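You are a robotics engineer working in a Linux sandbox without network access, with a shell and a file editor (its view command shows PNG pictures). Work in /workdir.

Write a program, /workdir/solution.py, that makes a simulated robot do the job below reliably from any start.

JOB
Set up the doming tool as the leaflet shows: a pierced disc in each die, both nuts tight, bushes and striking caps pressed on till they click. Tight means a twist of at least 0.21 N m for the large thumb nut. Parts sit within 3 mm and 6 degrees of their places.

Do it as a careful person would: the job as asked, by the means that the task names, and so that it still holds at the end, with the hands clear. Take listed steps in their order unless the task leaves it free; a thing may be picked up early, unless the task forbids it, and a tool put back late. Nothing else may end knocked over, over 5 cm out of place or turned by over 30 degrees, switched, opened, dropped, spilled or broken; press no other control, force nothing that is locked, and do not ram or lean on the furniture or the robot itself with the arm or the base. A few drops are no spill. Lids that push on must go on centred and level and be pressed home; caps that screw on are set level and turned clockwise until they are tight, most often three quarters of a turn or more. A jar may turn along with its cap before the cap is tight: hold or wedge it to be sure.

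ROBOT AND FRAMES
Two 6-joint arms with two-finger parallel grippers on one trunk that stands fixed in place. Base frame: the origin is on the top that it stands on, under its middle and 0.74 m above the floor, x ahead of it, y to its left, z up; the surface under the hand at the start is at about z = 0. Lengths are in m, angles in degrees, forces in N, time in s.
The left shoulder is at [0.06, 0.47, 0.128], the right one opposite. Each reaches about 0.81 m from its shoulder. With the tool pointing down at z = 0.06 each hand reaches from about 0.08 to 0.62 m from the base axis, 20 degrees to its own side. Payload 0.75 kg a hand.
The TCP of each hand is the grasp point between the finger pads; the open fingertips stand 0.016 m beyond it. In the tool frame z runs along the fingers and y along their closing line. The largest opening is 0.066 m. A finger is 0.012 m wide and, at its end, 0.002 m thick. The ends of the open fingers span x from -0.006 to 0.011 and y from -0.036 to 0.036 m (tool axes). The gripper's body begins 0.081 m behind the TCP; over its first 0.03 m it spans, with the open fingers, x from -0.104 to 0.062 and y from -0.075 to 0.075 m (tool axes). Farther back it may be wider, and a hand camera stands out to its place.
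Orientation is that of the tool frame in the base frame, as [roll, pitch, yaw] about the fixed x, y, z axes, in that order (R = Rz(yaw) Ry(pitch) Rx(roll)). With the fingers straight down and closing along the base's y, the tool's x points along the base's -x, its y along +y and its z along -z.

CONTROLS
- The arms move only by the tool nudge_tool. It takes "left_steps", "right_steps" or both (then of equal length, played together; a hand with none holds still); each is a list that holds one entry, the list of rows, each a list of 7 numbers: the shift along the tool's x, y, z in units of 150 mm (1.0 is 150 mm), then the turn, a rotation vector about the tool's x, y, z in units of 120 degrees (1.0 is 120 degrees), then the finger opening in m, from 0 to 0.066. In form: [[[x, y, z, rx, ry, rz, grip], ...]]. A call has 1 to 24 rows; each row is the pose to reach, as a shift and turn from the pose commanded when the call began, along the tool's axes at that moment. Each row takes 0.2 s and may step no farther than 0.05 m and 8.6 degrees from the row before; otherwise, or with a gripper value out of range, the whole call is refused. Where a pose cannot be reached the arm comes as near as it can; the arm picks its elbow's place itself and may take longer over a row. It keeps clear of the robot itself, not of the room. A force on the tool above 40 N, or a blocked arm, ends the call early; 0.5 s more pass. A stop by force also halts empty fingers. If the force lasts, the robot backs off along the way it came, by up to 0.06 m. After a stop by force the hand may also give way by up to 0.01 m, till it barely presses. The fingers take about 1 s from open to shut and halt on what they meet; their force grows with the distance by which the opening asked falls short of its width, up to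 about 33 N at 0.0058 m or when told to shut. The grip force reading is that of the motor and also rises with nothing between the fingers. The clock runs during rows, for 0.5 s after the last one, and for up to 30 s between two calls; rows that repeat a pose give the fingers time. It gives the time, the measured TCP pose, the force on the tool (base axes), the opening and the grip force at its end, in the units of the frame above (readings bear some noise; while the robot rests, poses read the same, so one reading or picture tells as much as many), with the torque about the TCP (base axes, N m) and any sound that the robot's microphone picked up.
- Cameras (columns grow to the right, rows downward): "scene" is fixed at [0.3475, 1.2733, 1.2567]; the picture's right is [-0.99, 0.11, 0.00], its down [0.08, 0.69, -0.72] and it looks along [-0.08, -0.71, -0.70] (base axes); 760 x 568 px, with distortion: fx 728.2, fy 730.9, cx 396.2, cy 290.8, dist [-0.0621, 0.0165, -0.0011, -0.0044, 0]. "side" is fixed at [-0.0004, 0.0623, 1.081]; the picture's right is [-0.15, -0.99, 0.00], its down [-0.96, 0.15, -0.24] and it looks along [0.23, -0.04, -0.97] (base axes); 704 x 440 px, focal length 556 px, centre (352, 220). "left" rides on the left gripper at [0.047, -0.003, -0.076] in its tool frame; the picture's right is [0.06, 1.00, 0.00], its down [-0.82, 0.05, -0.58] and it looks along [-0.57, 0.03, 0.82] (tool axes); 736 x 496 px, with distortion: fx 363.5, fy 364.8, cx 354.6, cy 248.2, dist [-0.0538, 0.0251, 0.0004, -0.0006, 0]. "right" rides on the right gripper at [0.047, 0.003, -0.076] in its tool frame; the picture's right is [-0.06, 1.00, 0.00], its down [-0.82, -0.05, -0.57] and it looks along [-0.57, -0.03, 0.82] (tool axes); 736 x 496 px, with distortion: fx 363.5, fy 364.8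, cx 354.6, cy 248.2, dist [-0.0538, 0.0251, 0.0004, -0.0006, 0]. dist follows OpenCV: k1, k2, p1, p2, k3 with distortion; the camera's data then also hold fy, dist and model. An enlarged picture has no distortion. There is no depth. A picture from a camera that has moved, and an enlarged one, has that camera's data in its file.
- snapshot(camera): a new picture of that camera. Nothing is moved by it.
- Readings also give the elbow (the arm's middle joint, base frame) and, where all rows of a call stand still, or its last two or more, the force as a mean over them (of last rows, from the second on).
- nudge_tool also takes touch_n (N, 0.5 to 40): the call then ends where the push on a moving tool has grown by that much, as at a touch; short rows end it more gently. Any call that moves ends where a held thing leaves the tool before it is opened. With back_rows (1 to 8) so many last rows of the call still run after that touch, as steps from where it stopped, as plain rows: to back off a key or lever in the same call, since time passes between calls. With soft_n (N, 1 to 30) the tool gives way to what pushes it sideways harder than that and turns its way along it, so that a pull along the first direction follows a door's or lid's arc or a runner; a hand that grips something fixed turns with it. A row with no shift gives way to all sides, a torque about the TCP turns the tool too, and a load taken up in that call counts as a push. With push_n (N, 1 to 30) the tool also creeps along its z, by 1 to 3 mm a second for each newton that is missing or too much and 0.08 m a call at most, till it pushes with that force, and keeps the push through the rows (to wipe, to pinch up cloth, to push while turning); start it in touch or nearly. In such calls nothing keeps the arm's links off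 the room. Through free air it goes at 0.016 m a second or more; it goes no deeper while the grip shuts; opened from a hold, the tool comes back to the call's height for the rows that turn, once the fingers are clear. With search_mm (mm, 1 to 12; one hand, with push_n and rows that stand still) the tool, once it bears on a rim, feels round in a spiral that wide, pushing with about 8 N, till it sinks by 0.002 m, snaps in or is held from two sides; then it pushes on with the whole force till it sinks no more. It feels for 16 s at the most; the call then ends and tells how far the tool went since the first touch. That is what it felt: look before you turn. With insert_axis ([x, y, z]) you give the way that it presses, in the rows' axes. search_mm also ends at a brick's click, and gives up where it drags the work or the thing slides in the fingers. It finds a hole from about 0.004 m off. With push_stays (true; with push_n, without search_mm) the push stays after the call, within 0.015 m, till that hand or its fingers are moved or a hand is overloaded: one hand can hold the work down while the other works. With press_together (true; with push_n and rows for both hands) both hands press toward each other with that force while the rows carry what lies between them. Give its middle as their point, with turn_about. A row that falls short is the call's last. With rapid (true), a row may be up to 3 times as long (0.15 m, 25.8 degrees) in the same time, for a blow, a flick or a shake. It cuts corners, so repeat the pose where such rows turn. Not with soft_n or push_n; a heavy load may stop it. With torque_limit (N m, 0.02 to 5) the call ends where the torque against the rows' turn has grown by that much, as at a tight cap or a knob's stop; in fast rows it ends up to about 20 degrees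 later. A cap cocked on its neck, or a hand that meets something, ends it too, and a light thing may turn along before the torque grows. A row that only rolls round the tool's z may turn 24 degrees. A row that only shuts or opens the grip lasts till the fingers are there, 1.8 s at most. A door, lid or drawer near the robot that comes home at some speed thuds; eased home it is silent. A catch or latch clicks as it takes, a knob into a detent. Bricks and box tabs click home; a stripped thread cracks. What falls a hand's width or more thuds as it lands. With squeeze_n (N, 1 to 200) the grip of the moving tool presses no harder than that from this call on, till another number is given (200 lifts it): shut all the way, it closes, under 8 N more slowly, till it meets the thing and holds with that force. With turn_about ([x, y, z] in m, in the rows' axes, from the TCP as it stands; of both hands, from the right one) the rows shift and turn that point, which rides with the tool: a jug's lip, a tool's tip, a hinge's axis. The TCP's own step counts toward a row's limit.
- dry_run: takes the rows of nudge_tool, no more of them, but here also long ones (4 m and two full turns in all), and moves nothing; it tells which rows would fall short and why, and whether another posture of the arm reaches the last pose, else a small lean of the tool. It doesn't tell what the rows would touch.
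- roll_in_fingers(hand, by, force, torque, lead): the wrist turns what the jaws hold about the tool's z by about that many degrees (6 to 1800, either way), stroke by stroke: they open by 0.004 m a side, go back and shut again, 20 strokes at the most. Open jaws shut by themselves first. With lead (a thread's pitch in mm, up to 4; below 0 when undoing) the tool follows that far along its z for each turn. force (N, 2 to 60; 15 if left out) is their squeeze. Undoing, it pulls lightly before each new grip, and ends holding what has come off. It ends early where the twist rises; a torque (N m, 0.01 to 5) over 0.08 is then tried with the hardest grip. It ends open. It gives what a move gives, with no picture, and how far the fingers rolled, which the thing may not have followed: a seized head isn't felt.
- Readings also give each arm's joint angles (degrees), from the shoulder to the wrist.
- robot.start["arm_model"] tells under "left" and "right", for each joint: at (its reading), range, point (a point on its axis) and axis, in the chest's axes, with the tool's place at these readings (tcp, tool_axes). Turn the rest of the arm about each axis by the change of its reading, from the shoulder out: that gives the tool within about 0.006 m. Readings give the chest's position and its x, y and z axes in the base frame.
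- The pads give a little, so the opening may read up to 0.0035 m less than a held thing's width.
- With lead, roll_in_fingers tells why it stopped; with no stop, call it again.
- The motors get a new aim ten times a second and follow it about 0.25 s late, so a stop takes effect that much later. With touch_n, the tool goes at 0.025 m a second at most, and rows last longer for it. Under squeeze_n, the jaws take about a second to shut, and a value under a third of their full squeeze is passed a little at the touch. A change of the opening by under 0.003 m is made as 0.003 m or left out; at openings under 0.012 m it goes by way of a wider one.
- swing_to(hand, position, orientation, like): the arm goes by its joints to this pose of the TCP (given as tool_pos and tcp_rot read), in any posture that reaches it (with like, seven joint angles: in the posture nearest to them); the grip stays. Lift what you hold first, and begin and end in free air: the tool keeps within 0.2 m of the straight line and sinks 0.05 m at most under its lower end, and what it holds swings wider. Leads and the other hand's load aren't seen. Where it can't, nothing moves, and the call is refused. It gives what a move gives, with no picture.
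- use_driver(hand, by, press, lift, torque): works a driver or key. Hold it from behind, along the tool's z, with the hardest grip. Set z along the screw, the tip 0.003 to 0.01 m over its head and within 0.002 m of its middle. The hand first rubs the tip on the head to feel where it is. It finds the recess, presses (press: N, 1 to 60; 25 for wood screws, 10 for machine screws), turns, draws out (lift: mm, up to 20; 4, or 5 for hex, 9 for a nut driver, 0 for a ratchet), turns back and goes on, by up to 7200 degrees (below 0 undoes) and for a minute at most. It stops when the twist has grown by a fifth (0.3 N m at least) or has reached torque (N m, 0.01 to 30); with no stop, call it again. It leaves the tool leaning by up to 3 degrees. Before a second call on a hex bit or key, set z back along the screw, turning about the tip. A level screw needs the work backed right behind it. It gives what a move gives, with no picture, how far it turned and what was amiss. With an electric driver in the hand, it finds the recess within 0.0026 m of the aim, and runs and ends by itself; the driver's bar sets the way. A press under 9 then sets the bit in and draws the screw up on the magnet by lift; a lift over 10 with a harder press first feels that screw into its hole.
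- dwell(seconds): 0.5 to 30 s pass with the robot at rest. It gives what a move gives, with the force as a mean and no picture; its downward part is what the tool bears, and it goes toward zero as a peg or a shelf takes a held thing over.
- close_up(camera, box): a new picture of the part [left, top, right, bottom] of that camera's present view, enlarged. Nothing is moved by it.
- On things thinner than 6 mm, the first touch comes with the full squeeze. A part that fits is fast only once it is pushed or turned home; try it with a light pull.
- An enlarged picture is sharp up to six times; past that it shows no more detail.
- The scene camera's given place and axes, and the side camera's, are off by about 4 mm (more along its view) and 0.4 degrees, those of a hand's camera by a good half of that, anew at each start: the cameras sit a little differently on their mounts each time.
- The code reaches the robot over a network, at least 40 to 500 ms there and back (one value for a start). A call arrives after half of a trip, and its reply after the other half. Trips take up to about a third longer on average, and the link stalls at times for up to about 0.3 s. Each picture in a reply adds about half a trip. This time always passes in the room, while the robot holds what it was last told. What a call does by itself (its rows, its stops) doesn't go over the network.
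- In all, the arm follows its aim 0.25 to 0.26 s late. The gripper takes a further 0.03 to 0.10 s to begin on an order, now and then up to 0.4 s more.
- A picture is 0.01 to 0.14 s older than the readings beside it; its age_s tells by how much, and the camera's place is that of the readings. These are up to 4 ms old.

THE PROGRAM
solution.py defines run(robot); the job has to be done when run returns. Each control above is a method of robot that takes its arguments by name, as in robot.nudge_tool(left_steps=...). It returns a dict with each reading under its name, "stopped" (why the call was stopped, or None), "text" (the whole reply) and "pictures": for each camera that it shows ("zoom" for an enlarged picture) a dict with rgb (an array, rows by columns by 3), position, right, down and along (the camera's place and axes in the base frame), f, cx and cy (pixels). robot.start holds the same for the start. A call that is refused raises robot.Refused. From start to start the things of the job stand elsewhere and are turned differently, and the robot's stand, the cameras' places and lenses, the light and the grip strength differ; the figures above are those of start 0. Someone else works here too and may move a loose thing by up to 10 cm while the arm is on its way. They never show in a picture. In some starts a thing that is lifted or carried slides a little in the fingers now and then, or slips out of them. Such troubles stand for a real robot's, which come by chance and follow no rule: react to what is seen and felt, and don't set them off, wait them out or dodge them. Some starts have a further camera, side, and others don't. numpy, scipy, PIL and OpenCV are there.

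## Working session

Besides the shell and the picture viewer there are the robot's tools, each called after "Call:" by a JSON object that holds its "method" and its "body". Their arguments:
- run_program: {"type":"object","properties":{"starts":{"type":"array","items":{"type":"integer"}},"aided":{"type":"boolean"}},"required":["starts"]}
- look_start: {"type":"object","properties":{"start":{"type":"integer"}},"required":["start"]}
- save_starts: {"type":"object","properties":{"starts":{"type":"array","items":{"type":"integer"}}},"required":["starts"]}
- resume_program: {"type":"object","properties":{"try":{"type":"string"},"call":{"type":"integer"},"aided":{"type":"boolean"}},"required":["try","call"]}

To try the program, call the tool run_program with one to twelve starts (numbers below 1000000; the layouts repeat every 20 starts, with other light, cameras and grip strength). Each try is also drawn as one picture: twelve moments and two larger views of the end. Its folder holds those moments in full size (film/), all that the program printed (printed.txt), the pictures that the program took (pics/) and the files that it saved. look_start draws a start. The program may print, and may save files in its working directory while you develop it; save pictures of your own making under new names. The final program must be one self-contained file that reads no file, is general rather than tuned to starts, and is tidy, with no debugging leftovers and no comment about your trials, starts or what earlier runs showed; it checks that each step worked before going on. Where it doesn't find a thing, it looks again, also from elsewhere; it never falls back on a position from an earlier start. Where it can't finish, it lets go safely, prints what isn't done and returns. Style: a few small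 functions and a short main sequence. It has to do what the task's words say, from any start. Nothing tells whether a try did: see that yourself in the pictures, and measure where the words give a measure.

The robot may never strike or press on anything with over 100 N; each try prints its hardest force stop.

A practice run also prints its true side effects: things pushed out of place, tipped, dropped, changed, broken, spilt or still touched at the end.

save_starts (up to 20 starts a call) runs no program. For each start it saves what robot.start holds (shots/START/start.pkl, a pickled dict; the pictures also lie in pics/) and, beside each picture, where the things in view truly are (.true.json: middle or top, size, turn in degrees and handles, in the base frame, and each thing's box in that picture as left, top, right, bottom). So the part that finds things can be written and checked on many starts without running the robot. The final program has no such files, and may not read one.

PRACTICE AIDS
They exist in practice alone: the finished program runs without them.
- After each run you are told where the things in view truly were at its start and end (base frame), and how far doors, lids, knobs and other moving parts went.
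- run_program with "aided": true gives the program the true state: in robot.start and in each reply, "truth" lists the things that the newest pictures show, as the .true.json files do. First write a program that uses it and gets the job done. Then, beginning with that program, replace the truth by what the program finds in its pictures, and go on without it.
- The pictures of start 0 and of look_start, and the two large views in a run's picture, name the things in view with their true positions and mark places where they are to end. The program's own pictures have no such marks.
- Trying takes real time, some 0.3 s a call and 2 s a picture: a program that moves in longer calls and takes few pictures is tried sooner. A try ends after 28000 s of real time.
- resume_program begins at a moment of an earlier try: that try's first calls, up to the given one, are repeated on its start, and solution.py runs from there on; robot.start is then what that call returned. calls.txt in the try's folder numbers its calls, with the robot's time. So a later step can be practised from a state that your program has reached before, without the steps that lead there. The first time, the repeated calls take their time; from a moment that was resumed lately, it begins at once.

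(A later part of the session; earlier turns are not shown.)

```bash
cd /workdir && wc -l src/* && cat src/10_* src/20_* src/30_*
```

```text
   60 src/10_geometry.py
  180 src/20_arm.py
  198 src/30_shapes.py
  170 src/40_vision.py
  144 src/50_calibrate.py
  188 src/60_find.py
  163 src/70_bench.py
  117 src/75_plan.py
  176 src/80_handle.py
  104 src/85_fasten.py
  126 src/90_main.py
 1626 total
from collections import namedtuple
from contextlib import suppress
from functools import cached_property
from itertools import product

import cv2
import numpy as np
from numpy.linalg import inv, norm
from scipy.ndimage import gaussian_filter, maximum_filter
from scipy.spatial.transform import Rotation

MM = 0.001
DEG = np.pi / 180
X, Y, Z = np.eye(3)
ORIGIN = np.zeros(3)
LEVEL = np.eye(3)


# ---------------------------------------------------------------- geometry

def unit(v):
    return v / np.maximum(norm(v, axis=-1, keepdims=True), 1e-12)


def turn(vector):
    """Rotation matrix of a rotation vector (or of an array of them)."""
    return Rotation.from_rotvec(vector).as_matrix()


def turn_vector(rotation):
    return Rotation.from_matrix(rotation).as_rotvec()


def pose(rotation=LEVEL, position=ORIGIN):
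    result = np.eye(4)
    result[:3, :3], result[:3, 3] = rotation, position
    return result


def apply(frame, points):
    return points @ frame[:3, :3].T + frame[:3, 3]


def shifted(frame, offset):
    return pose(position=offset) @ frame


def nudged(frame, twist):
    """The frame shifted by twist[:3] and turned about its own origin by twist[3:]."""
    return pose(turn(twist[3:]) @ frame[:3, :3], frame[:3, 3] + twist[:3])


def tilt(frame):
    """The angle between a frame's z axis and the vertical."""
    return np.arccos(min(1, abs(frame[2, 2])))


def hand_axes(heading, pitch=0.0):
    """Fingers down, hand camera looking toward `heading`, tips swung that way by `pitch`."""
    return turn(heading * Z) @ turn((np.pi - pitch) * Y)
# ---------------------------------------------------------------- arms

UPPER_ARM, FOREARM, HAND_LENGTH = np.array([0.05955, 0, 0.3]), 0.3, 0.2
JOINT_LOW = np.array([-170, -100, 27, -150, 15, -166]) * DEG
JOINT_HIGH = np.array([170, 66, 172, 150, 120, 166]) * DEG
STIFFNESS = np.array([43, 252, 249, 10.4, 37, 10.4])
SLACK = np.array([0.31, 0.12, 0.46, 0.13, 0.12, 0.3]) * DEG
STRETCHED = 55 * DEG
WIDE_OPEN = 0.066


class Setback(Exception):
    """A step went wrong in a way that calls for a new look and a new try."""


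class Arm:
    """One arm. Poses are true ones: `offset` holds what the joints truly have beyond their readings."""

    def __init__(self, robot, side):
        self.robot, self.side, self.sign = robot, side, 1 if side == "left" else -1
        self.shoulder = np.add(robot.start["arm_model"][side]["point"][1], robot.start["chest position"])
        self.offset = np.zeros(6)
        self.grip, self.load, self.heard = WIDE_OPEN, 0, ""
        self.take(robot.start)
        self.forget_aim()
        self.given_mount = inv(self.forward(self.joints)) @ camera_pose(robot.start["pictures"][side])
        self.mount = self.given_mount

    def frames(self, q):
        """Axis and place of each joint, and the tool's pose."""
        rotation, place, axes, places = LEVEL, self.shoulder, [], []
        links = ORIGIN, UPPER_ARM, FOREARM * X, ORIGIN, ORIGIN, HAND_LENGTH * X
        turns = turn(np.array([Z, Y, Y, X, Y, X]) * (q - [0, 0, np.pi / 2, 0, 0, 0])[:, None])
        for axis, step, link in zip((Z, Y, Y, X, Y, X), turns, links):
            axes.append(rotation @ axis)
            places.append(place)
            rotation = rotation @ step
            place = place + rotation @ link
        return np.array(axes), np.array(places), pose(rotation @ [Z, Y, -X], place)

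    def forward(self, q):
        return self.frames(q)[2]

    def inverse(self, tool):
        """Joint angles for a tool pose, elbow up; the arm is stretched out where it can't reach."""
        wrist = tool[:3, 3] - HAND_LENGTH * tool[:3, 2] - self.shoulder
        upper, span = norm(UPPER_ARM), norm(wrist)
        corner = np.arccos(np.clip((span ** 2 - upper ** 2 - FOREARM ** 2) / (2 * upper * FOREARM), -1, 1))
        rise = np.arcsin(wrist[2] / span) + np.arctan2(FOREARM * np.sin(corner), upper + FOREARM * np.cos(corner))
        bend, azimuth = np.arctan2(UPPER_ARM[0], UPPER_ARM[2]), np.arctan2(wrist[1], wrist[0])
        w = (turn(azimuth * Z) @ turn((corner - rise) * Y)).T @ tool[:3, :3] @ [-Z, Y, X]
        return np.array([azimuth, np.pi / 2 - rise - bend, corner + bend, np.arctan2(w[1, 0], -w[2, 0]),
                         np.arccos(np.clip(w[0, 0], -1, 1)), np.arctan2(w[0, 1], w[0, 2])])

    def margin(self, tool):
        """How far the joints are from the ends of their useful range at this pose."""
        q = self.inverse(tool)
        return min((q - JOINT_LOW).min(), (JOINT_HIGH - q).min())

    def sag(self, q, push=ORIGIN):
        """How far the aim must lead the joints to bear the arm's weight and load, and to give this push."""
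        axes, places, tool = self.frames(q)
        torque, push = np.zeros(6), push + self.load * Z
        for joints, point, force in ((2, places[2], 5.2 * Z), (3, places[3], 4.0 * Z),
                                     (6, apply(tool, np.array([0, 0, -0.13])), 4.5 * Z), (6, tool[:3, 3], push)):
            torque[:joints] += (axes * np.cross(point - places, force)).sum(1)[:joints]
        return torque / STIFFNESS

    def take(self, reply):
        axes = Rotation.from_euler("xyz", reply[self.side + "_tcp_rot"], degrees=True).as_matrix()
        self.joints = self.inverse(pose(axes, reply[self.side + "_tool_pos"]))
        self.opening, self.stopped = reply[self.side + "_opening"], reply.get("stopped") or ""
        self.force, self.torque = np.array(reply[self.side + "_ft_force"]), np.array(reply[self.side + "_torque"])
        self.heard += str(reply.get("heard", ""))

    def forget_aim(self):
        """Guess the motors' aim anew, after the robot has moved it by itself."""
        self.aim = self.joints + self.sag(self.joints)

    @property
    def tool(self):
        return self.forward(self.joints + self.offset)

    def path(self, start, goal, step):
        """Joint readings along a straight line, with the wrist turning the way its joints allow."""
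        q0, q1 = self.inverse(start), self.inverse(goal)
        swing = max(abs(q1 - q0)[3:].max(), norm(turn_vector(goal[:3, :3] @ start[:3, :3].T)))
        count = int(max(norm(goal[:3, 3] - start[:3, 3]) / step, swing / (7 * DEG))) + 1
        return [self.inverse(pose(self.forward(q0 + t * (q1 - q0))[:3, :3], (1 - t) * start[:3, 3] + t * goal[:3, 3]))
                - self.offset for t in np.arange(1, count + 1) / count]

    def slack(self, q):
        """How far the aim must lead each joint to overcome its friction."""
        return SLACK + abs(self.sag(q)) * [0, 0.49, 0, 0, 0, 0]

    def move(self, *goals, step=0.04, push=ORIGIN, free=True):
        """Go through these poses, leading each joint by its sag and friction."""
        aims, before, last, start = [], self.joints, self.joints, self.tool
        lead = np.clip((self.aim - before - self.sag(before)) / self.slack(before), -1, 1)
        for goal in goals:
            for q in self.path(start, goal, step):
                moving = abs(q - last) > 0.04 * DEG
                lead, last = np.where(moving, np.sign(q - last), lead), np.where(moving, q, last)
                aims.append(q + self.sag(q, push) + lead * self.slack(q))
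            start = goal
        self.send(aims + aims[-1:])
        if free:
            resting, slack = self.joints + self.sag(self.joints), self.slack(self.joints)
            slid = lead * (self.joints - before) > 0.15 * DEG
            self.aim += 0.6 * slid * (resting + lead * slack - self.aim)
            self.aim = np.clip(self.aim, resting - slack, resting + slack)

    def creep(self, place, point=ORIGIN, free=True):
        """Lower a point that rides with the tool to a place. The wrist, which has least friction, steers sideways."""
        q = self.inverse(shifted(self.tool, min(0, (place - apply(self.tool, point))[2]) * Z))
        axes, places, tool = self.frames(q)
        levers = np.cross(axes, apply(tool, point) - places)[3:5, :2]
        q[3:5] += np.linalg.solve(levers @ levers.T + 1e-4 * np.eye(2), levers @ (place - apply(tool, point))[:2])
        self.move(self.forward(q), step=0.004, free=free)

    def settle(self, place, point=ORIGIN, tolerance=0.7 * MM):
        """Creep till the point is that near to the place."""
        for _ in range(4):
            self.creep(place, point)
            error = apply(self.tool, point) - place
            if norm(error[:2]) < tolerance and error[2] < tolerance:
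                break

    def look(self):
        reply = self.robot.snapshot(camera=self.side)
        self.heard += str(reply.get("heard", ""))
        return Picture(self, reply["pictures"][self.side])

    def send(self, aims, patience=4, **options):
        """Play joint aims as rows of nudge_tool. Stretched out, the arm's own friction can stop it: then go on."""
        rows = [self.aim]
        for aim in aims:
            change = inv(self.forward(rows[-1])) @ self.forward(aim)
            count = int(max(norm(change[:3, 3]) / 0.047, norm(turn_vector(change[:3, :3])) / (8.2 * DEG))) + 1
            rows += list(np.linspace(rows[-1], aim, count + 1)[1:])
        batch, back = rows[1:25], inv(self.forward(self.aim))
        steps = [back @ self.forward(aim) for aim in batch]
        steps = [np.r_[s[:3, 3] / 0.15, turn_vector(s[:3, :3]) / (120 * DEG), self.grip].tolist() for s in steps]
        try:
            self.play(steps, batch[-1], **options)
            rest = rows[25:]
        except Setback:
            if not patience or "force" not in self.stopped or self.joints[2] > STRETCHED:
                raise
            rest, patience = rows[norm(np.array(batch) - self.aim, axis=1).argmin() + 1:], patience - 1
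        if rest:
            self.send(rest, patience, **options)

    def play(self, steps, aim, **options):
        self.take(self.robot.nudge_tool(**{self.side + "_steps": [steps]}, **options))
        self.aim = aim.copy()
        if self.stopped:
            self.forget_aim()
            if "torque grew" not in self.stopped:
                raise Setback(self.stopped)

    def roll(self, angle, step=22 * DEG, **options):
        """Turn the last joint alone."""
        angles = np.linspace(0, angle, int(abs(angle) / step) + 2)[1:]
        steps = [[0, 0, 0, 0, 0, each / (120 * DEG), self.grip] for each in angles]
        self.play(steps, self.aim + angle * np.eye(6)[5], **options)

    def bear_down(self, force):
        """Press straight down by this much more."""
        change = self.sag(self.joints, -force * Z) - self.sag(self.joints)
        self.send([self.aim + share * change for share in (0.4, 0.7, 1, 1)])

    def set_grip(self, opening, squeeze=200):
        self.grip = float(np.clip(opening, 0, WIDE_OPEN))
        self.send([self.aim], squeeze_n=squeeze)


def camera_pose(picture):
    axes = np.array([picture["right"], picture["down"], picture["along"]]).T
    return pose(turn(turn_vector(axes)), picture["position"])
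# ---------------------------------------------------------------- shapes

class Shape:
    """Turned solids on upright axes, with an optional block and loose lines. Sizes are given in mm."""

    def __init__(self, *profiles, at=(0,), block=None, holes=(), lines=()):
        self.block = None if block is None else np.array([[-block[0] / 2, -block[1] / 2, 0],
                                                          [block[0] / 2, block[1] / 2, block[2]]]) * MM
        self.holes = np.array(holes) * MM
        edges, walls = [straight_edge(*np.array(line) * MM, ORIGIN) for line in lines], []
        for profile, x in zip(profiles, np.array(at) * MM):
            corners = np.array(profile) * MM
            sides = np.roll(corners, -1, 0) - corners
            outward = unit(sides[:, ::-1] * [1, -1])
            walls += [(x, *corner, side[0], side[1] or 1e-5) for corner, side in zip(corners, sides)]
            edges += [round_edge(x, *corner, normal)
                      for corner, normal in zip(corners, unit(outward + np.roll(outward, 1, 0))) if corner[0]]
        if block:
            corners = self.block[1] * [[1, 1, 1], [-1, 1, 1], [-1, -1, 1], [1, -1, 1]]
            for a, b in zip(corners, np.roll(corners, 1, 0)):
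                out = unit((a + b) * [1, 1, 0])
                edges += [straight_edge(a, b, out + Z), straight_edge(a * [1, 1, 0], b * [1, 1, 0], out - Z)]
            edges += [round_edge(x, r, self.block[1, 2], (-1, 1)) for x, r in self.holes]
        self.walls = np.reshape(walls, (-1, 5))
        self.edges = np.concatenate(edges, axis=1)
        low, high = self.edges[0].min(0), self.edges[0].max(0)
        self.height, self.radius = high[2], high[1]
        self.middle, self.extent = (low + high) / 2, norm(high - low) / 2
        if block:
            self.flesh = self.edges[0] * [0.9, 0.9, 0] + self.height * Z
        elif profiles:
            core = (corners + corners.mean(0)) / 2
            self.flesh = np.vstack([round_edge(0, r, z, (0, 0))[0, ::3] for r, z in core])

    def outline(self, eye):
        """Points and directions of the edges and silhouettes that face an eye at this place."""
        edges = [self.edges]
        for x, r, z, _, rise in self.walls[(self.walls[:, 4] > 3 * MM) & (self.walls[:, 3] == 0)]:
            spread = np.arccos(min(1, r / np.hypot(eye[0] - x, eye[1])))
            for angle in np.arctan2(eye[1], eye[0] - x) + np.array([spread, -spread]):
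                out = np.array([np.cos(angle), np.sin(angle), 0])
                edges.append(straight_edge(x * X + r * out + z * Z, x * X + r * out + (z + rise) * Z, out))
        points, tangents, normals = np.concatenate(edges, axis=1)
        seen = ~self.hides(eye, points + 0.15 * MM * normals)
        return points[seen], tangents[seen]

    def hides(self, eye, points):
        """Which of these points the solid hides from the eye."""
        ray = eye - points
        x, r, z, widen, rise = self.walls.T[:, :, None]
        dx, dy, dz = points[:, 0] - x, points[:, 1], points[:, 2] - z
        here, rate = r + widen / rise * dz, widen / rise * ray[:, 2]
        a, b = ray[:, 0] ** 2 + ray[:, 1] ** 2 - rate ** 2, ray[:, 0] * dx + ray[:, 1] * dy - rate * here
        with np.errstate(all="ignore"):
            t = (np.sqrt(b * b - a * (dx * dx + dy * dy - here * here)) * [[[1]], [[-1]]] - b) / a
            covered = ((t > 0) & (t < 1) & (abs((dz + t * ray[:, 2]) / rise - 0.5) < 0.5)).any((0, 1))
            if self.block is not None:
                t = (self.block[:, None] - points) / ray
                ends = np.array([np.maximum(t.min(0).max(1), 0), np.minimum(t.max(0).min(1), 1)])
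                inside, spots = ends[0] < ends[1], (points + ends[..., None] * ray)[..., :2]
                for x, r in self.holes:
                    inside &= norm(spots - [x, 0], axis=-1).max(0) > r
                covered |= inside
        return covered


def straight_edge(a, b, normal):
    count = int(np.clip(norm(b - a) / (2 * MM), 3, 50))
    points = a + (b - a) * (np.arange(count)[:, None] + 0.5) / count
    return np.array(np.broadcast_arrays(points, unit(b - a), unit(normal)))


def round_edge(x, r, z, normal):
    angle = np.linspace(0, 2 * np.pi, int(np.clip(np.pi * r / MM, 14, 64)), endpoint=False)
    out = np.c_[np.cos(angle), np.sin(angle), 0 * angle]
    return np.array([x * X + r * out + z * Z, np.cross(Z, out), normal[0] * out + normal[1] * Z])


def tube(inner, outer, top, bottom=0):
    return [(inner, bottom), (outer, bottom), (outer, top), (inner, top)]


def disc_bars():
    """The ends of a disc's bars: six knots in a ring, each tied to the middle and to four points of the rim."""
    knots = np.array([(-0.5, 11.7), (10.4, 3.9), (11.1, -6.2), (-0.9, -12.4), (-9.6, -5), (-10.6, 5)])
    angles = np.array([138.5, 102.4, 78.2, 42.6, 15.4, 347.1, 322, 284.9, 261.8, 220, 195, 162.6]) * DEG
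    rim = 19.4 * np.c_[np.cos(angles), np.sin(angles)]
    return np.array([(knot, end) for i, knot in enumerate(knots)
                     for end in (knots[i - 1], (0, 0), *np.roll(rim, -2 * i, 0)[:4])])


def bar_edges(bars):
    return [[(*(a + share * (b - a) + side * unit(b - a)[::-1] * [1, -1]), 0.45) for share in (0.15, 0.9)]
            for a, b in bars if b.any() for side in (0.5, -0.5)]


BARS = disc_bars()
RING = [(28.8, 17.2), (34.1, 17.2), (34.1, 23.5), (30.3, 23.5), (28.8, 21)]
POST = [(0, 17.2), (6, 17.2), (6, 67), (4, 67), (4, 90), (3, 91), (0, 91)]
SHAPES = {
    "left board": Shape(block=(250, 220, 9)),
    "right board": Shape(block=(250, 240, 9)),
    "bolster": Shape(RING, RING, POST, POST, at=(36, -36, 98, -98), block=(239.5, 79.2, 17.2)),
    "plate": Shape(block=(228, 57.7, 10), holes=((36, 22.3), (-36, 22.3), (98, 6.3), (-98, 6.3))),
    "die": Shape([(0, 0), (27.9, 0), (27.9, 30), (23, 30), (21.1, 28.3), (18.6, 28.3), (0, 20)]),
    "disc": Shape(tube(19.2, 20.45, 0.9)),
    "sleeve": Shape(tube(6.3, 11.7, 41.6)),
    "washer": Shape([(4.3, 0), (11.7, 0), (11.7, 4), (5.6, 4), (4.3, 2.8)]),
    "nut": Shape(tube(4, 14.7, 15)),
    "bush": Shape([(18.5, 0), (21.8, 0), (21.8, 9.2), (26.4, 9.2), (26.4, 21.7), (20.4, 21.7), (18.5, 19.7)]),
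    "punch": Shape([(0, 0), (18.05, 5), (18.05, 61.3), (8, 61.7), (8, 68.1), (6.4, 69.7), (0, 69.7)]),
    "cap": Shape([(0, 0), (19, 0), (19, 15.6), (0, 19)]),
    "holder": Shape(tube(18.4, 24.8, 22.6)),
    "disc stand": Shape(tube(0, 11, 14)),
    "washer stand": Shape(tube(0, 7, 10)),
    "sleeve peg": Shape(tube(0, 5, 15)),
    "nut peg": Shape(tube(0, 3, 8)),
}
LATTICE = Shape(tube(19.2, 20.45, 0.9), lines=bar_edges(BARS))
FINGER_EDGE = np.array([[15, 17, -17.2], [8.78, 0.14, 16.8], [-1.13, -0.16, 16], [-13, 3.25, -15]])
FINGER_SHADOWS = (np.array([*FINGER_EDGE, [19.5, 29, -41], [0, 60, -45], [-40, 60, -45], [-28.5, 7.6, -55]]),
                  np.array([[32.5, 5, -52], [32.5, 70, -52], [5, 10, -60], [5, 70, -60]]))


def both_fingers(points, opening):
    """Points given for one finger in mm from its inner face, placed on both fingers at this opening."""
    one = points + [0, opening / MM / 2, 0]
    return one, one * [1, -1, 1]


class Thing:
    def __init__(self, kind, frame):
        self.kind, self.shape, self.frame = kind, SHAPES[kind], frame

    @property
    def middle(self):
        return apply(self.frame, self.shape.middle)

    @property
    def lowest(self):
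        return apply(self.frame, self.shape.edges[0])[:, 2].min()

    @property
    def either_way_up(self):
        return [self.frame, self.frame @ pose(turn(np.pi * X), self.shape.height * Z)]

    @property
    def solid(self):
        """Bodies that enclose it: (frame at the middle, half length, half width, half height, corner radius)."""
        shape, bodies = self.shape, []
        if shape.block is not None:
            bodies.append((shape.block.mean(0), *(shape.block[1] - shape.block.mean(0)), 0))
        for x, r, z, widen, rise in shape.walls[(shape.walls[:, 4] > 0.5 * MM) & (shape.walls[:, 3] >= 0)]:
            bodies.append(([x, 0, z + rise / 2], 0, 0, rise / 2, r + widen))
        return [(self.frame @ pose(position=middle), *sizes) for middle, *sizes in bodies]


class Group:
    """Several things seen as one rigid shape, in the frame of the first."""

    def __init__(self, things):
        self.members = [Thing(thing.kind, inv(things[0].frame) @ thing.frame) for thing in things]
        self.middle = things[0].shape.middle

    def outline(self, eye):
        edges = []
        for member in self.members:
            points, tangents = member.shape.outline(apply(inv(member.frame), eye))
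            points = apply(member.frame, points)
            seen = ~hidden(eye, points, [other for other in self.members if other is not member])
            edges.append([points[seen], tangents[seen] @ member.frame[:3, :3].T])
        return np.concatenate(edges, axis=1)


def hidden(eye, points, things):
    """Which of these points the things hide from the eye."""
    rays, result = unit(points - eye), np.zeros(len(points), bool)
    for thing in things:
        toward = thing.middle - eye
        near = ~result & ((rays @ toward) ** 2 > toward @ toward - thing.shape.extent ** 2)
        if near.any():
            back = inv(thing.frame)
            result[near] = thing.shape.hides(apply(back, eye), apply(back, points[near] - 2 * MM * rays[near]))
    return result


def distance(points, bodies):
    """Distance from each point to the nearest of these bodies; below zero inside one."""
    nearest = np.full(points.shape[:-1], np.inf)
    for frame, length, width, height, radius in bodies:
        local = abs((points - frame[:3, 3]) @ frame[:3, :3]) - [length, width, height]
        side = corner_distance(local[..., 0], local[..., 1]) - radius
        nearest = np.minimum(nearest, corner_distance(side, local[..., 2]))
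    return nearest


def corner_distance(a, b):
    return np.hypot(np.maximum(a, 0), np.maximum(b, 0)) + np.minimum(np.maximum(a, b), 0)
```

```bash
cd /workdir && cat src/40_* src/50_*
```

```text
# ---------------------------------------------------------------- pictures

class Picture:
    """A picture of a hand camera, as log brightness and two log colour ratios."""

    def __init__(self, arm, data):
        self.arm, self.opening = arm, arm.opening
        self.joints = arm.inverse(camera_pose(data) @ inv(arm.given_mount))
        self.focal = np.float32([data["f"], data.get("fy", data["f"])])
        self.centre = np.float32([data["cx"], data["cy"]]) - 0.5
        self.lens = data.get("dist", np.zeros(5))
        red, green, blue = cv2.split(np.log(cv2.GaussianBlur(data["rgb"].astype(np.float32), (0, 0), 0.8) + 6))
        self.image = cv2.merge([(red + green + blue) / 3, 2.5 * (red - green), 2 * (blue - green)])
        self.place_camera()
        self.mask_fingers()

    def place_camera(self):
        self.camera = self.arm.forward(self.joints + self.arm.offset) @ self.arm.mount

    @cached_property
    def edge_tensor(self):
        """For each pixel, the strength and direction of the edge there."""
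        smooth = cv2.GaussianBlur(self.image, (0, 0), 1.2)
        gx, gy = cv2.Sobel(smooth, -1, 1, 0) / 8, cv2.Sobel(smooth, -1, 0, 1) / 8
        xx, xy, yy = (cv2.transform(product, np.ones((1, 3))) for product in (gx * gx, gx * gy, gy * gy))
        return cv2.merge([xx, xy, yy]) * (self.clear / (xx + yy + 0.035 ** 2))[..., None]

    def mask_fingers(self):
        self.clear = np.zeros(self.image.shape[:2], np.uint8)
        self.clear[1:-1, 1:-1] = 1
        for finger in (half for shadow in FINGER_SHADOWS for half in both_fingers(shadow, self.opening)):
            corners = apply(inv(self.arm.mount), finger * MM)
            pixels = corners[:, :2] / corners[:, 2:] * self.focal + self.centre
            cv2.fillConvexPoly(self.clear, cv2.convexHull(pixels.astype(np.int32)), 0)
        self.clear = cv2.erode(self.clear, np.ones((7, 7)))

    def without(self, things):
        """The mask of the pixels that show neither the fingers nor these things."""
        clear = self.clear.copy()
        for frame, length, width, height, radius in (body for thing in things for body in thing.solid):
            ring = round_edge(0, radius + MM, 0, (0, 0))[0]
            rim = ring + np.sign(ring) * [length, width, 0]
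            corners = apply(inv(self.camera) @ frame, np.vstack([rim - height * Z, rim + height * Z]))
            if corners[:, 2].min() > 0:
                cv2.fillConvexPoly(clear, cv2.convexHull(self.pixels(corners).astype(np.int32)), 0)
        return clear

    def pixels(self, points):
        """Where points in the camera's frame appear; far outside for those that it can't see."""
        depth = np.maximum(points[..., 2], 1e-3)
        a, b = np.clip(points[..., 0] / depth, -1.5, 1.5), np.clip(points[..., 1] / depth, -1.5, 1.5)
        k1, k2, p1, p2, _ = map(float, self.lens)
        square = a * a + b * b
        gain = 1 + square * (k1 + k2 * square) + 2 * (p1 * b + p2 * a)
        return np.stack([a * gain + p2 * square, b * gain + p1 * square], -1) * self.focal + self.centre

    def in_view(self, points, others=()):
        """Which of these world points the picture shows, past the fingers and these other things."""
        seen = sample(self.clear, self.pixels(apply(inv(self.camera), points))) > 0
        seen[seen] = ~hidden(self.camera[:3, 3], points[seen], others)
        return seen

    def nearness(self, point):
        """How well the picture shows the surroundings of this point."""
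        return self.in_view(point + box_of_shifts(20, 10)).mean() / norm(point - self.camera[:3, 3])

    def outline(self, shape, frame, others=()):
        """The edge points, with their directions, that a shape at this pose shows; in the shape's frame."""
        points, tangents = shape.outline(apply(inv(frame), self.camera[:3, 3]))
        seen = self.in_view(apply(frame, points), others)
        return points[seen], tangents[seen]

    def find_edges(self, points, tangents, reach, image=None):
        """Near each point (camera frame), the likeliest edge across its tangent: pixel, normal and strength."""
        pixels = self.pixels(points)
        along = unit(self.pixels(points + 1e-4 * tangents) - pixels)
        normal = along[:, ::-1] * [-1, 1]
        steps = np.arange(-1.5 * reach - 1, 1.5 * reach + 1.1, 0.5)
        line = pixels[:, None] + steps[:, None] * normal[:, None]
        profile = sum(sample(self.image if image is None else image, line + side * along[:, None])
                      for side in (-1.5, 0, 1.5)) / 3
        slope = norm(np.atleast_3d(profile[:, 2:] - profile[:, :-2]), axis=-1)
        before, at, after = slope[:, :-2], slope[:, 1:-1], slope[:, 2:]
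        strength = (at / (at + 0.06)) ** 2 * (at >= after) * (at > before)
        strength *= sample(self.clear, line[:, 2:-2])
        best = np.arange(len(points)), (strength * np.exp(-0.5 * (steps[2:-2] / reach) ** 2)).argmax(1)
        fine = np.clip((before - after)[best] / np.minimum((before - 2 * at + after)[best], -1e-9), -1, 1)
        return pixels + (steps[2:-2][best[1]] + fine / 4)[:, None] * normal, normal, strength[best]

    def edge_score(self, points, tangents, shifts):
        """How many of the points (camera frame) lie on a matching edge, for each shift of them all."""
        a, b = unit(self.pixels(points + 1e-4 * tangents) - self.pixels(points)).T
        weights = np.c_[b * b - a * a / 2, -3 * a * b, a * a - b * b / 2].astype(np.float32)
        values = sample(self.edge_tensor, self.pixels(np.float32(shifts)[:, None] + np.float32(points)))
        return values.reshape(len(shifts), -1) @ weights.ravel()


def sample(image, pixels):
    flat = pixels.astype(np.float32).reshape(len(pixels), -1, 2)
    values = cv2.remap(image, flat, None, cv2.INTER_LINEAR) if flat.size else np.zeros(0, image.dtype)
    return values.reshape(pixels.shape[:-1] + image.shape[2:])


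def refine(sights, frames, size, reaches, images=None):
    """Fit unknowns x (in units of their expected spread) to the edges in pictures.

    sights: (picture, points, tangents); frames(x): for each sight the pose of its points in the camera's frame.
    Returns x and, for each sight, how well each point lies on an edge."""
    x = np.zeros(size)
    start = frames(x)
    rates = np.array([[np.r_[b[:3, 3] - a[:3, 3], turn_vector(b[:3, :3] @ a[:3, :3].T)] / 0.01
                       for a, b in zip(start, frames(0.01 * e))] for e in np.eye(size)]).transpose(1, 2, 0)
    for reach in reaches:
        found = [picture.find_edges(apply(frame, points), tangents @ frame[:3, :3].T, reach, images and images[picture])
                 for (picture, points, tangents), frame in zip(sights, frames(x))]
        for _ in range(2):
            matrix, gradient, fits = np.eye(size), x.copy(), []
            for (picture, points, _), (edge, normal, strength), frame, rate in zip(sights, found, frames(x), rates):
                seen = apply(frame, points)
                error = ((picture.pixels(seen) - edge) * normal).sum(1)
                pull = np.c_[normal, -(normal * seen[:, :2]).sum(1) / seen[:, 2]] * picture.focal[0] / seen[:, 2:]
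                rows = np.c_[pull, np.cross(seen - frame[:3, 3], pull)] @ rate
                weight = strength / (1 + (error / (0.4 * reach)) ** 2) ** 2 / max(1, 0.4 * reach) ** 2
                matrix += rows.T @ (weight[:, None] * rows)
                gradient += rows.T @ (weight * error)
                fits.append(np.minimum(strength / 0.2, 1) * np.exp(-(error / 1.1) ** 4))
            x = x - np.linalg.solve(matrix, gradient)
    return x, fits


def scan(pictures, shape, frame, shifts, others=()):
    """The share of the shape's outline that lies on edges, for each of these world shifts of its pose."""
    total, count = np.zeros(len(shifts)), 20
    for picture in pictures:
        points, tangents = picture.outline(shape, frame, others)
        if len(points):
            view, thin = inv(picture.camera), slice(None, None, 1 + len(points) // 90)
            seen = view @ frame
            total += picture.edge_score(apply(seen, points[thin]), tangents[thin] @ seen[:3, :3].T,
                                        shifts @ view[:3, :3].T)
            count += len(points[thin])
    return total / count - 0.002 * norm(shifts, axis=1) / MM


def fit(pictures, shape, frame, spread, others=(), reaches=(3, 2, 1.5)):
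    """The shape's pose fitted to the pictures' edges, and the share of its outline that then lies on one.

    spread: 6 x n, the twists about the shape's middle by which the pose may be off."""
    sights = [(picture, *picture.outline(shape, frame, others)) for picture in pictures]
    sights = [sight for sight in sights if len(sight[1]) > 5]
    if not sights:
        return frame, 0.0
    views, centred = [inv(sight[0].camera) for sight in sights], frame @ pose(position=shape.middle)

    def placed(x):
        return nudged(centred, spread @ x) @ pose(position=-shape.middle)

    x, fits = refine(sights, lambda x: [view @ placed(x) for view in views], spread.shape[1], reaches)
    fits = np.concatenate(fits)
    return placed(x), fits.sum() / (len(fits) + 15)


def spread(shift, rise, lean, spin=0):
    """Expected errors of a pose: sideways and upward in mm, leaning and spinning in degrees."""
    return np.diag([shift * MM, shift * MM, rise * MM, lean * DEG, lean * DEG, spin * DEG])


def box_of_shifts(reach, step, rises=(0,)):
    side = np.arange(-reach, reach + step / 2, step)
    return np.stack(np.meshgrid(side, side, rises), -1).reshape(-1, 3) * MM
# ---------------------------------------------------------------- calibration

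# Ranges of log brightness, log(R/G) and log(B/G), each relative to the table's.
COLOURS = {
    "left board": [(-0.7, 2), (0.18, 0.5), (-0.42, -0.04)],
    "bolster": [(-1.3, 0.5), (-0.02, 0.18), (0.07, 0.4)],
    "plate": [(-1.3, 2), (-0.2, 0.04), (0.12, 0.5)],
    "die": [(-0.6, 2), (0.03, 0.2), (0.02, 0.22)],
    "disc": [(-0.6, 2), (0.05, 0.28), (-0.1, 0.2)],
    "sleeve": [(-3, 2), (0.74, 3), (-0.4, 0.3)],
    "nut": [(-1.2, 2), (0.03, 0.5), (-1.3, -0.3)],
    "bush": [(-1.5, 2), (0.42, 0.85), (-0.8, -0.24)],
    "cap": [(-1.2, 2), (0.03, 0.46), (-3, -0.42)],
}
COLOURS["right board"] = COLOURS["left board"]
COLOURS["washer"] = COLOURS["punch"] = COLOURS["die"]
FINGERTIP = np.array([4, 0, 16]) * MM
MOUNT_SPREAD = np.repeat([4 * MM, 0.25 * DEG], 3)
OFFSET_SPREAD = np.array([0.3, 1, 1, 4, 3, 4]) * DEG
FLAT_SPREAD = np.array([20 * MM, 20 * MM, 0.2 * MM, 0.05 * DEG, 0.05 * DEG, 8 * DEG])


def likeness(picture, colours, name):
    """How well pixel values of this picture fit a named colour, from 0 to 1."""
    values = (colours - picture.arm.table_colour) / np.float32([1, 2.5, 2])
    low, high = np.float32(COLOURS[name]).T
    inside = np.minimum(values - low, high - values) / np.float32([0.2, 0.05, 0.05])
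    return np.clip(inside.min(-1) + 0.5, 0, 1)


def table_grid(x_range, y_range, z, step):
    return np.stack(np.meshgrid(np.arange(*x_range, step), np.arange(*y_range, step), z, indexing="ij"), -1).squeeze()


def learn_table_colour(arm, pictures):
    """The table is the greenest large thing in view; all colours are judged against it."""
    grid, colours = table_grid((0.1, 0.44), (-0.6, 0.6), 0, 0.005), []
    for picture in pictures:
        pixels = picture.pixels(apply(inv(picture.camera), grid))
        colours.append(sample(picture.image, pixels)[sample(picture.clear, pixels) > 0])
    colours = np.vstack(colours)
    arm.table_colour = np.median(colours[abs(colours[:, 1] - np.percentile(colours[:, 1], 22)) < 0.1], axis=0)


def mosaic(pictures, points, name, hidden=()):
    """The share of the pictures that show this colour at these points, and how many pictures show them at all."""
    total = count = 0
    for picture in pictures:
        pixels = picture.pixels(apply(inv(picture.camera), points))
        clear = sample(picture.without(hidden), pixels)
        total = total + clear * likeness(picture, sample(picture.image, pixels), name)
        count = count + clear
    return total / np.maximum(count, 1), count


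def find_slab(pictures, kind, y_range, headings, z=0.0):
    """Roughly where a large oblong thing lies, by its colour."""
    step, (length, width, height) = 0.004, SHAPES[kind].block[1] * [2, 2, 1]
    grid = table_grid((0.04, 0.56), (y_range[0] - 0.16, y_range[1] + 0.16), z + height, step)
    share, count = mosaic(pictures, grid, kind)
    evidence = ((share - 0.4) * (count > 0)).astype(np.float32)
    a, b = np.mgrid[-38:39, -38:39] * step
    best = []
    for heading in headings:
        along, across = a * np.cos(heading) + b * np.sin(heading), b * np.cos(heading) - a * np.sin(heading)
        beyond = np.maximum(abs(along) - length / 2, abs(across) - width / 2)
        score = cv2.filter2D(evidence, -1, np.float32(2 * (beyond < 0) - 1 * (beyond < 0.016)))[30:-30, 40:-40]
        spot = np.unravel_index(score.argmax(), score.shape)
        best.append((score[spot], heading, *grid[30:-30, 40:-40][spot][:2]))
    _, heading, x, y = max(best)
    return Thing(kind, pose(turn(heading * Z), [x, y, z]))


def calibrate_mount(arm, pictures):
    """Find where the hand camera truly sits, from the outline of its open fingers."""
    picture, opening = pictures[0], np.mean([each.opening for each in pictures])
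    lines = [line for finger in both_fingers(FINGER_EDGE, opening) for line in zip(finger, finger[1:])]
    points, tangents, _ = Shape(lines=lines).edges
    blend = np.log(sum(np.exp(each.image[..., 0]) for each in pictures))
    dark = cv2.GaussianBlur(np.float32(blend < np.median(blend[picture.clear > 0]) - 0.55), (0, 0), 2)
    picture.clear[:] = 1
    for image, reaches in (dark, (40, 24, 12, 6)), (blend, (3, 2, 1.5)):
        x, _ = refine([(picture, points, tangents)], lambda x: [inv(nudged(arm.mount, x * MOUNT_SPREAD))],
                      6, reaches, {picture: image})
        arm.mount = nudged(arm.mount, x * MOUNT_SPREAD)
    for each in pictures:
        each.place_camera()
        each.mask_fingers()


def calibrate_joints(pictures, landmarks, reaches, images=None):
    """Fit the joint offsets, the cameras' turn about the fingertips and the landmarks to all pictures at once."""
    arms = list(dict.fromkeys(picture.arm for picture in pictures))
    before = [(arm.offset, arm.mount) for arm in arms], [thing.frame for thing in landmarks]
    sights = [(picture, *picture.outline(thing.shape, thing.frame, set(landmarks) - {thing}), thing)
              for picture in pictures for thing in landmarks]
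    sights = [sight for sight in sights if len(sight[1]) > 15]

    def place(x):
        for arm, (offset, mount), change in zip(arms, before[0], x[:9 * len(arms)].reshape(-1, 9)):
            arm.offset = offset + change[:6] * OFFSET_SPREAD
            arm.mount = pose(turn(change[6:] * 0.1 * DEG), FINGERTIP) @ shifted(mount, -FINGERTIP)
        for thing, frame, change in zip(landmarks, before[1], x[9 * len(arms):].reshape(-1, 6)):
            thing.frame = nudged(frame, change * FLAT_SPREAD)
        for picture in pictures:
            picture.place_camera()
        return [inv(sight[0].camera) @ sight[3].frame for sight in sights]

    x, fits = refine([sight[:3] for sight in sights], place, 9 * len(arms) + 6 * len(landmarks), reaches, images)
    place(x)
    return np.concatenate(fits).mean()


def calibrate_arm(arm, pictures):
    """Calibrate one arm on the parts board before it and on the bolster, and return these two."""
    learn_table_colour(arm, pictures)
    calibrate_mount(arm, pictures)
    board = find_slab(pictures, arm.side + " board", np.sort(arm.sign * np.array([0.08, 0.48])),
                      np.arange(-12, 13, 3) * DEG)
    woods = {}
    for picture in pictures:
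        wood = cv2.morphologyEx(likeness(picture, picture.image, board.kind), cv2.MORPH_CLOSE, np.ones((31, 31)))
        woods[picture] = cv2.GaussianBlur(cv2.morphologyEx(wood, cv2.MORPH_OPEN, np.ones((9, 9))), (0, 0), 2)
    for reaches in (40, 30), (20, 12, 8):
        calibrate_joints(pictures, [board], reaches, woods)
    calibrate_joints(pictures, [board], (6, 4, 3))
    beside = board.frame[1, 3] - arm.sign * 0.275
    bolster = find_slab(pictures, "bolster", (beside - 0.09, beside + 0.09), np.arange(0, 180, 4) * DEG)
    for reaches in (10, 6), (4, 3):
        calibrate_joints(pictures, [board, bolster], reaches)
    return board, bolster


def join_arms(arms, landmarks, pictures):
    """Swing each arm, with what it has found, about its shoulder till both agree on the bolster's place."""
    (_, left), (_, right) = landmarks
    levers = [np.cross(Z, bolster.middle - arm.shoulder)[:2] for arm, (_, bolster) in zip(arms, landmarks)]
    swings = np.linalg.solve(np.array(levers).T * [1, -1], (right.middle - left.middle)[:2])
    for arm, things, swing in zip(arms, landmarks, swings):
        arm.offset = arm.offset + swing * np.eye(6)[0]
        for thing in things:
            thing.frame = pose(turn(swing * Z), arm.shoulder) @ shifted(thing.frame, -arm.shoulder)
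    for picture in pictures:
        picture.place_camera()
```

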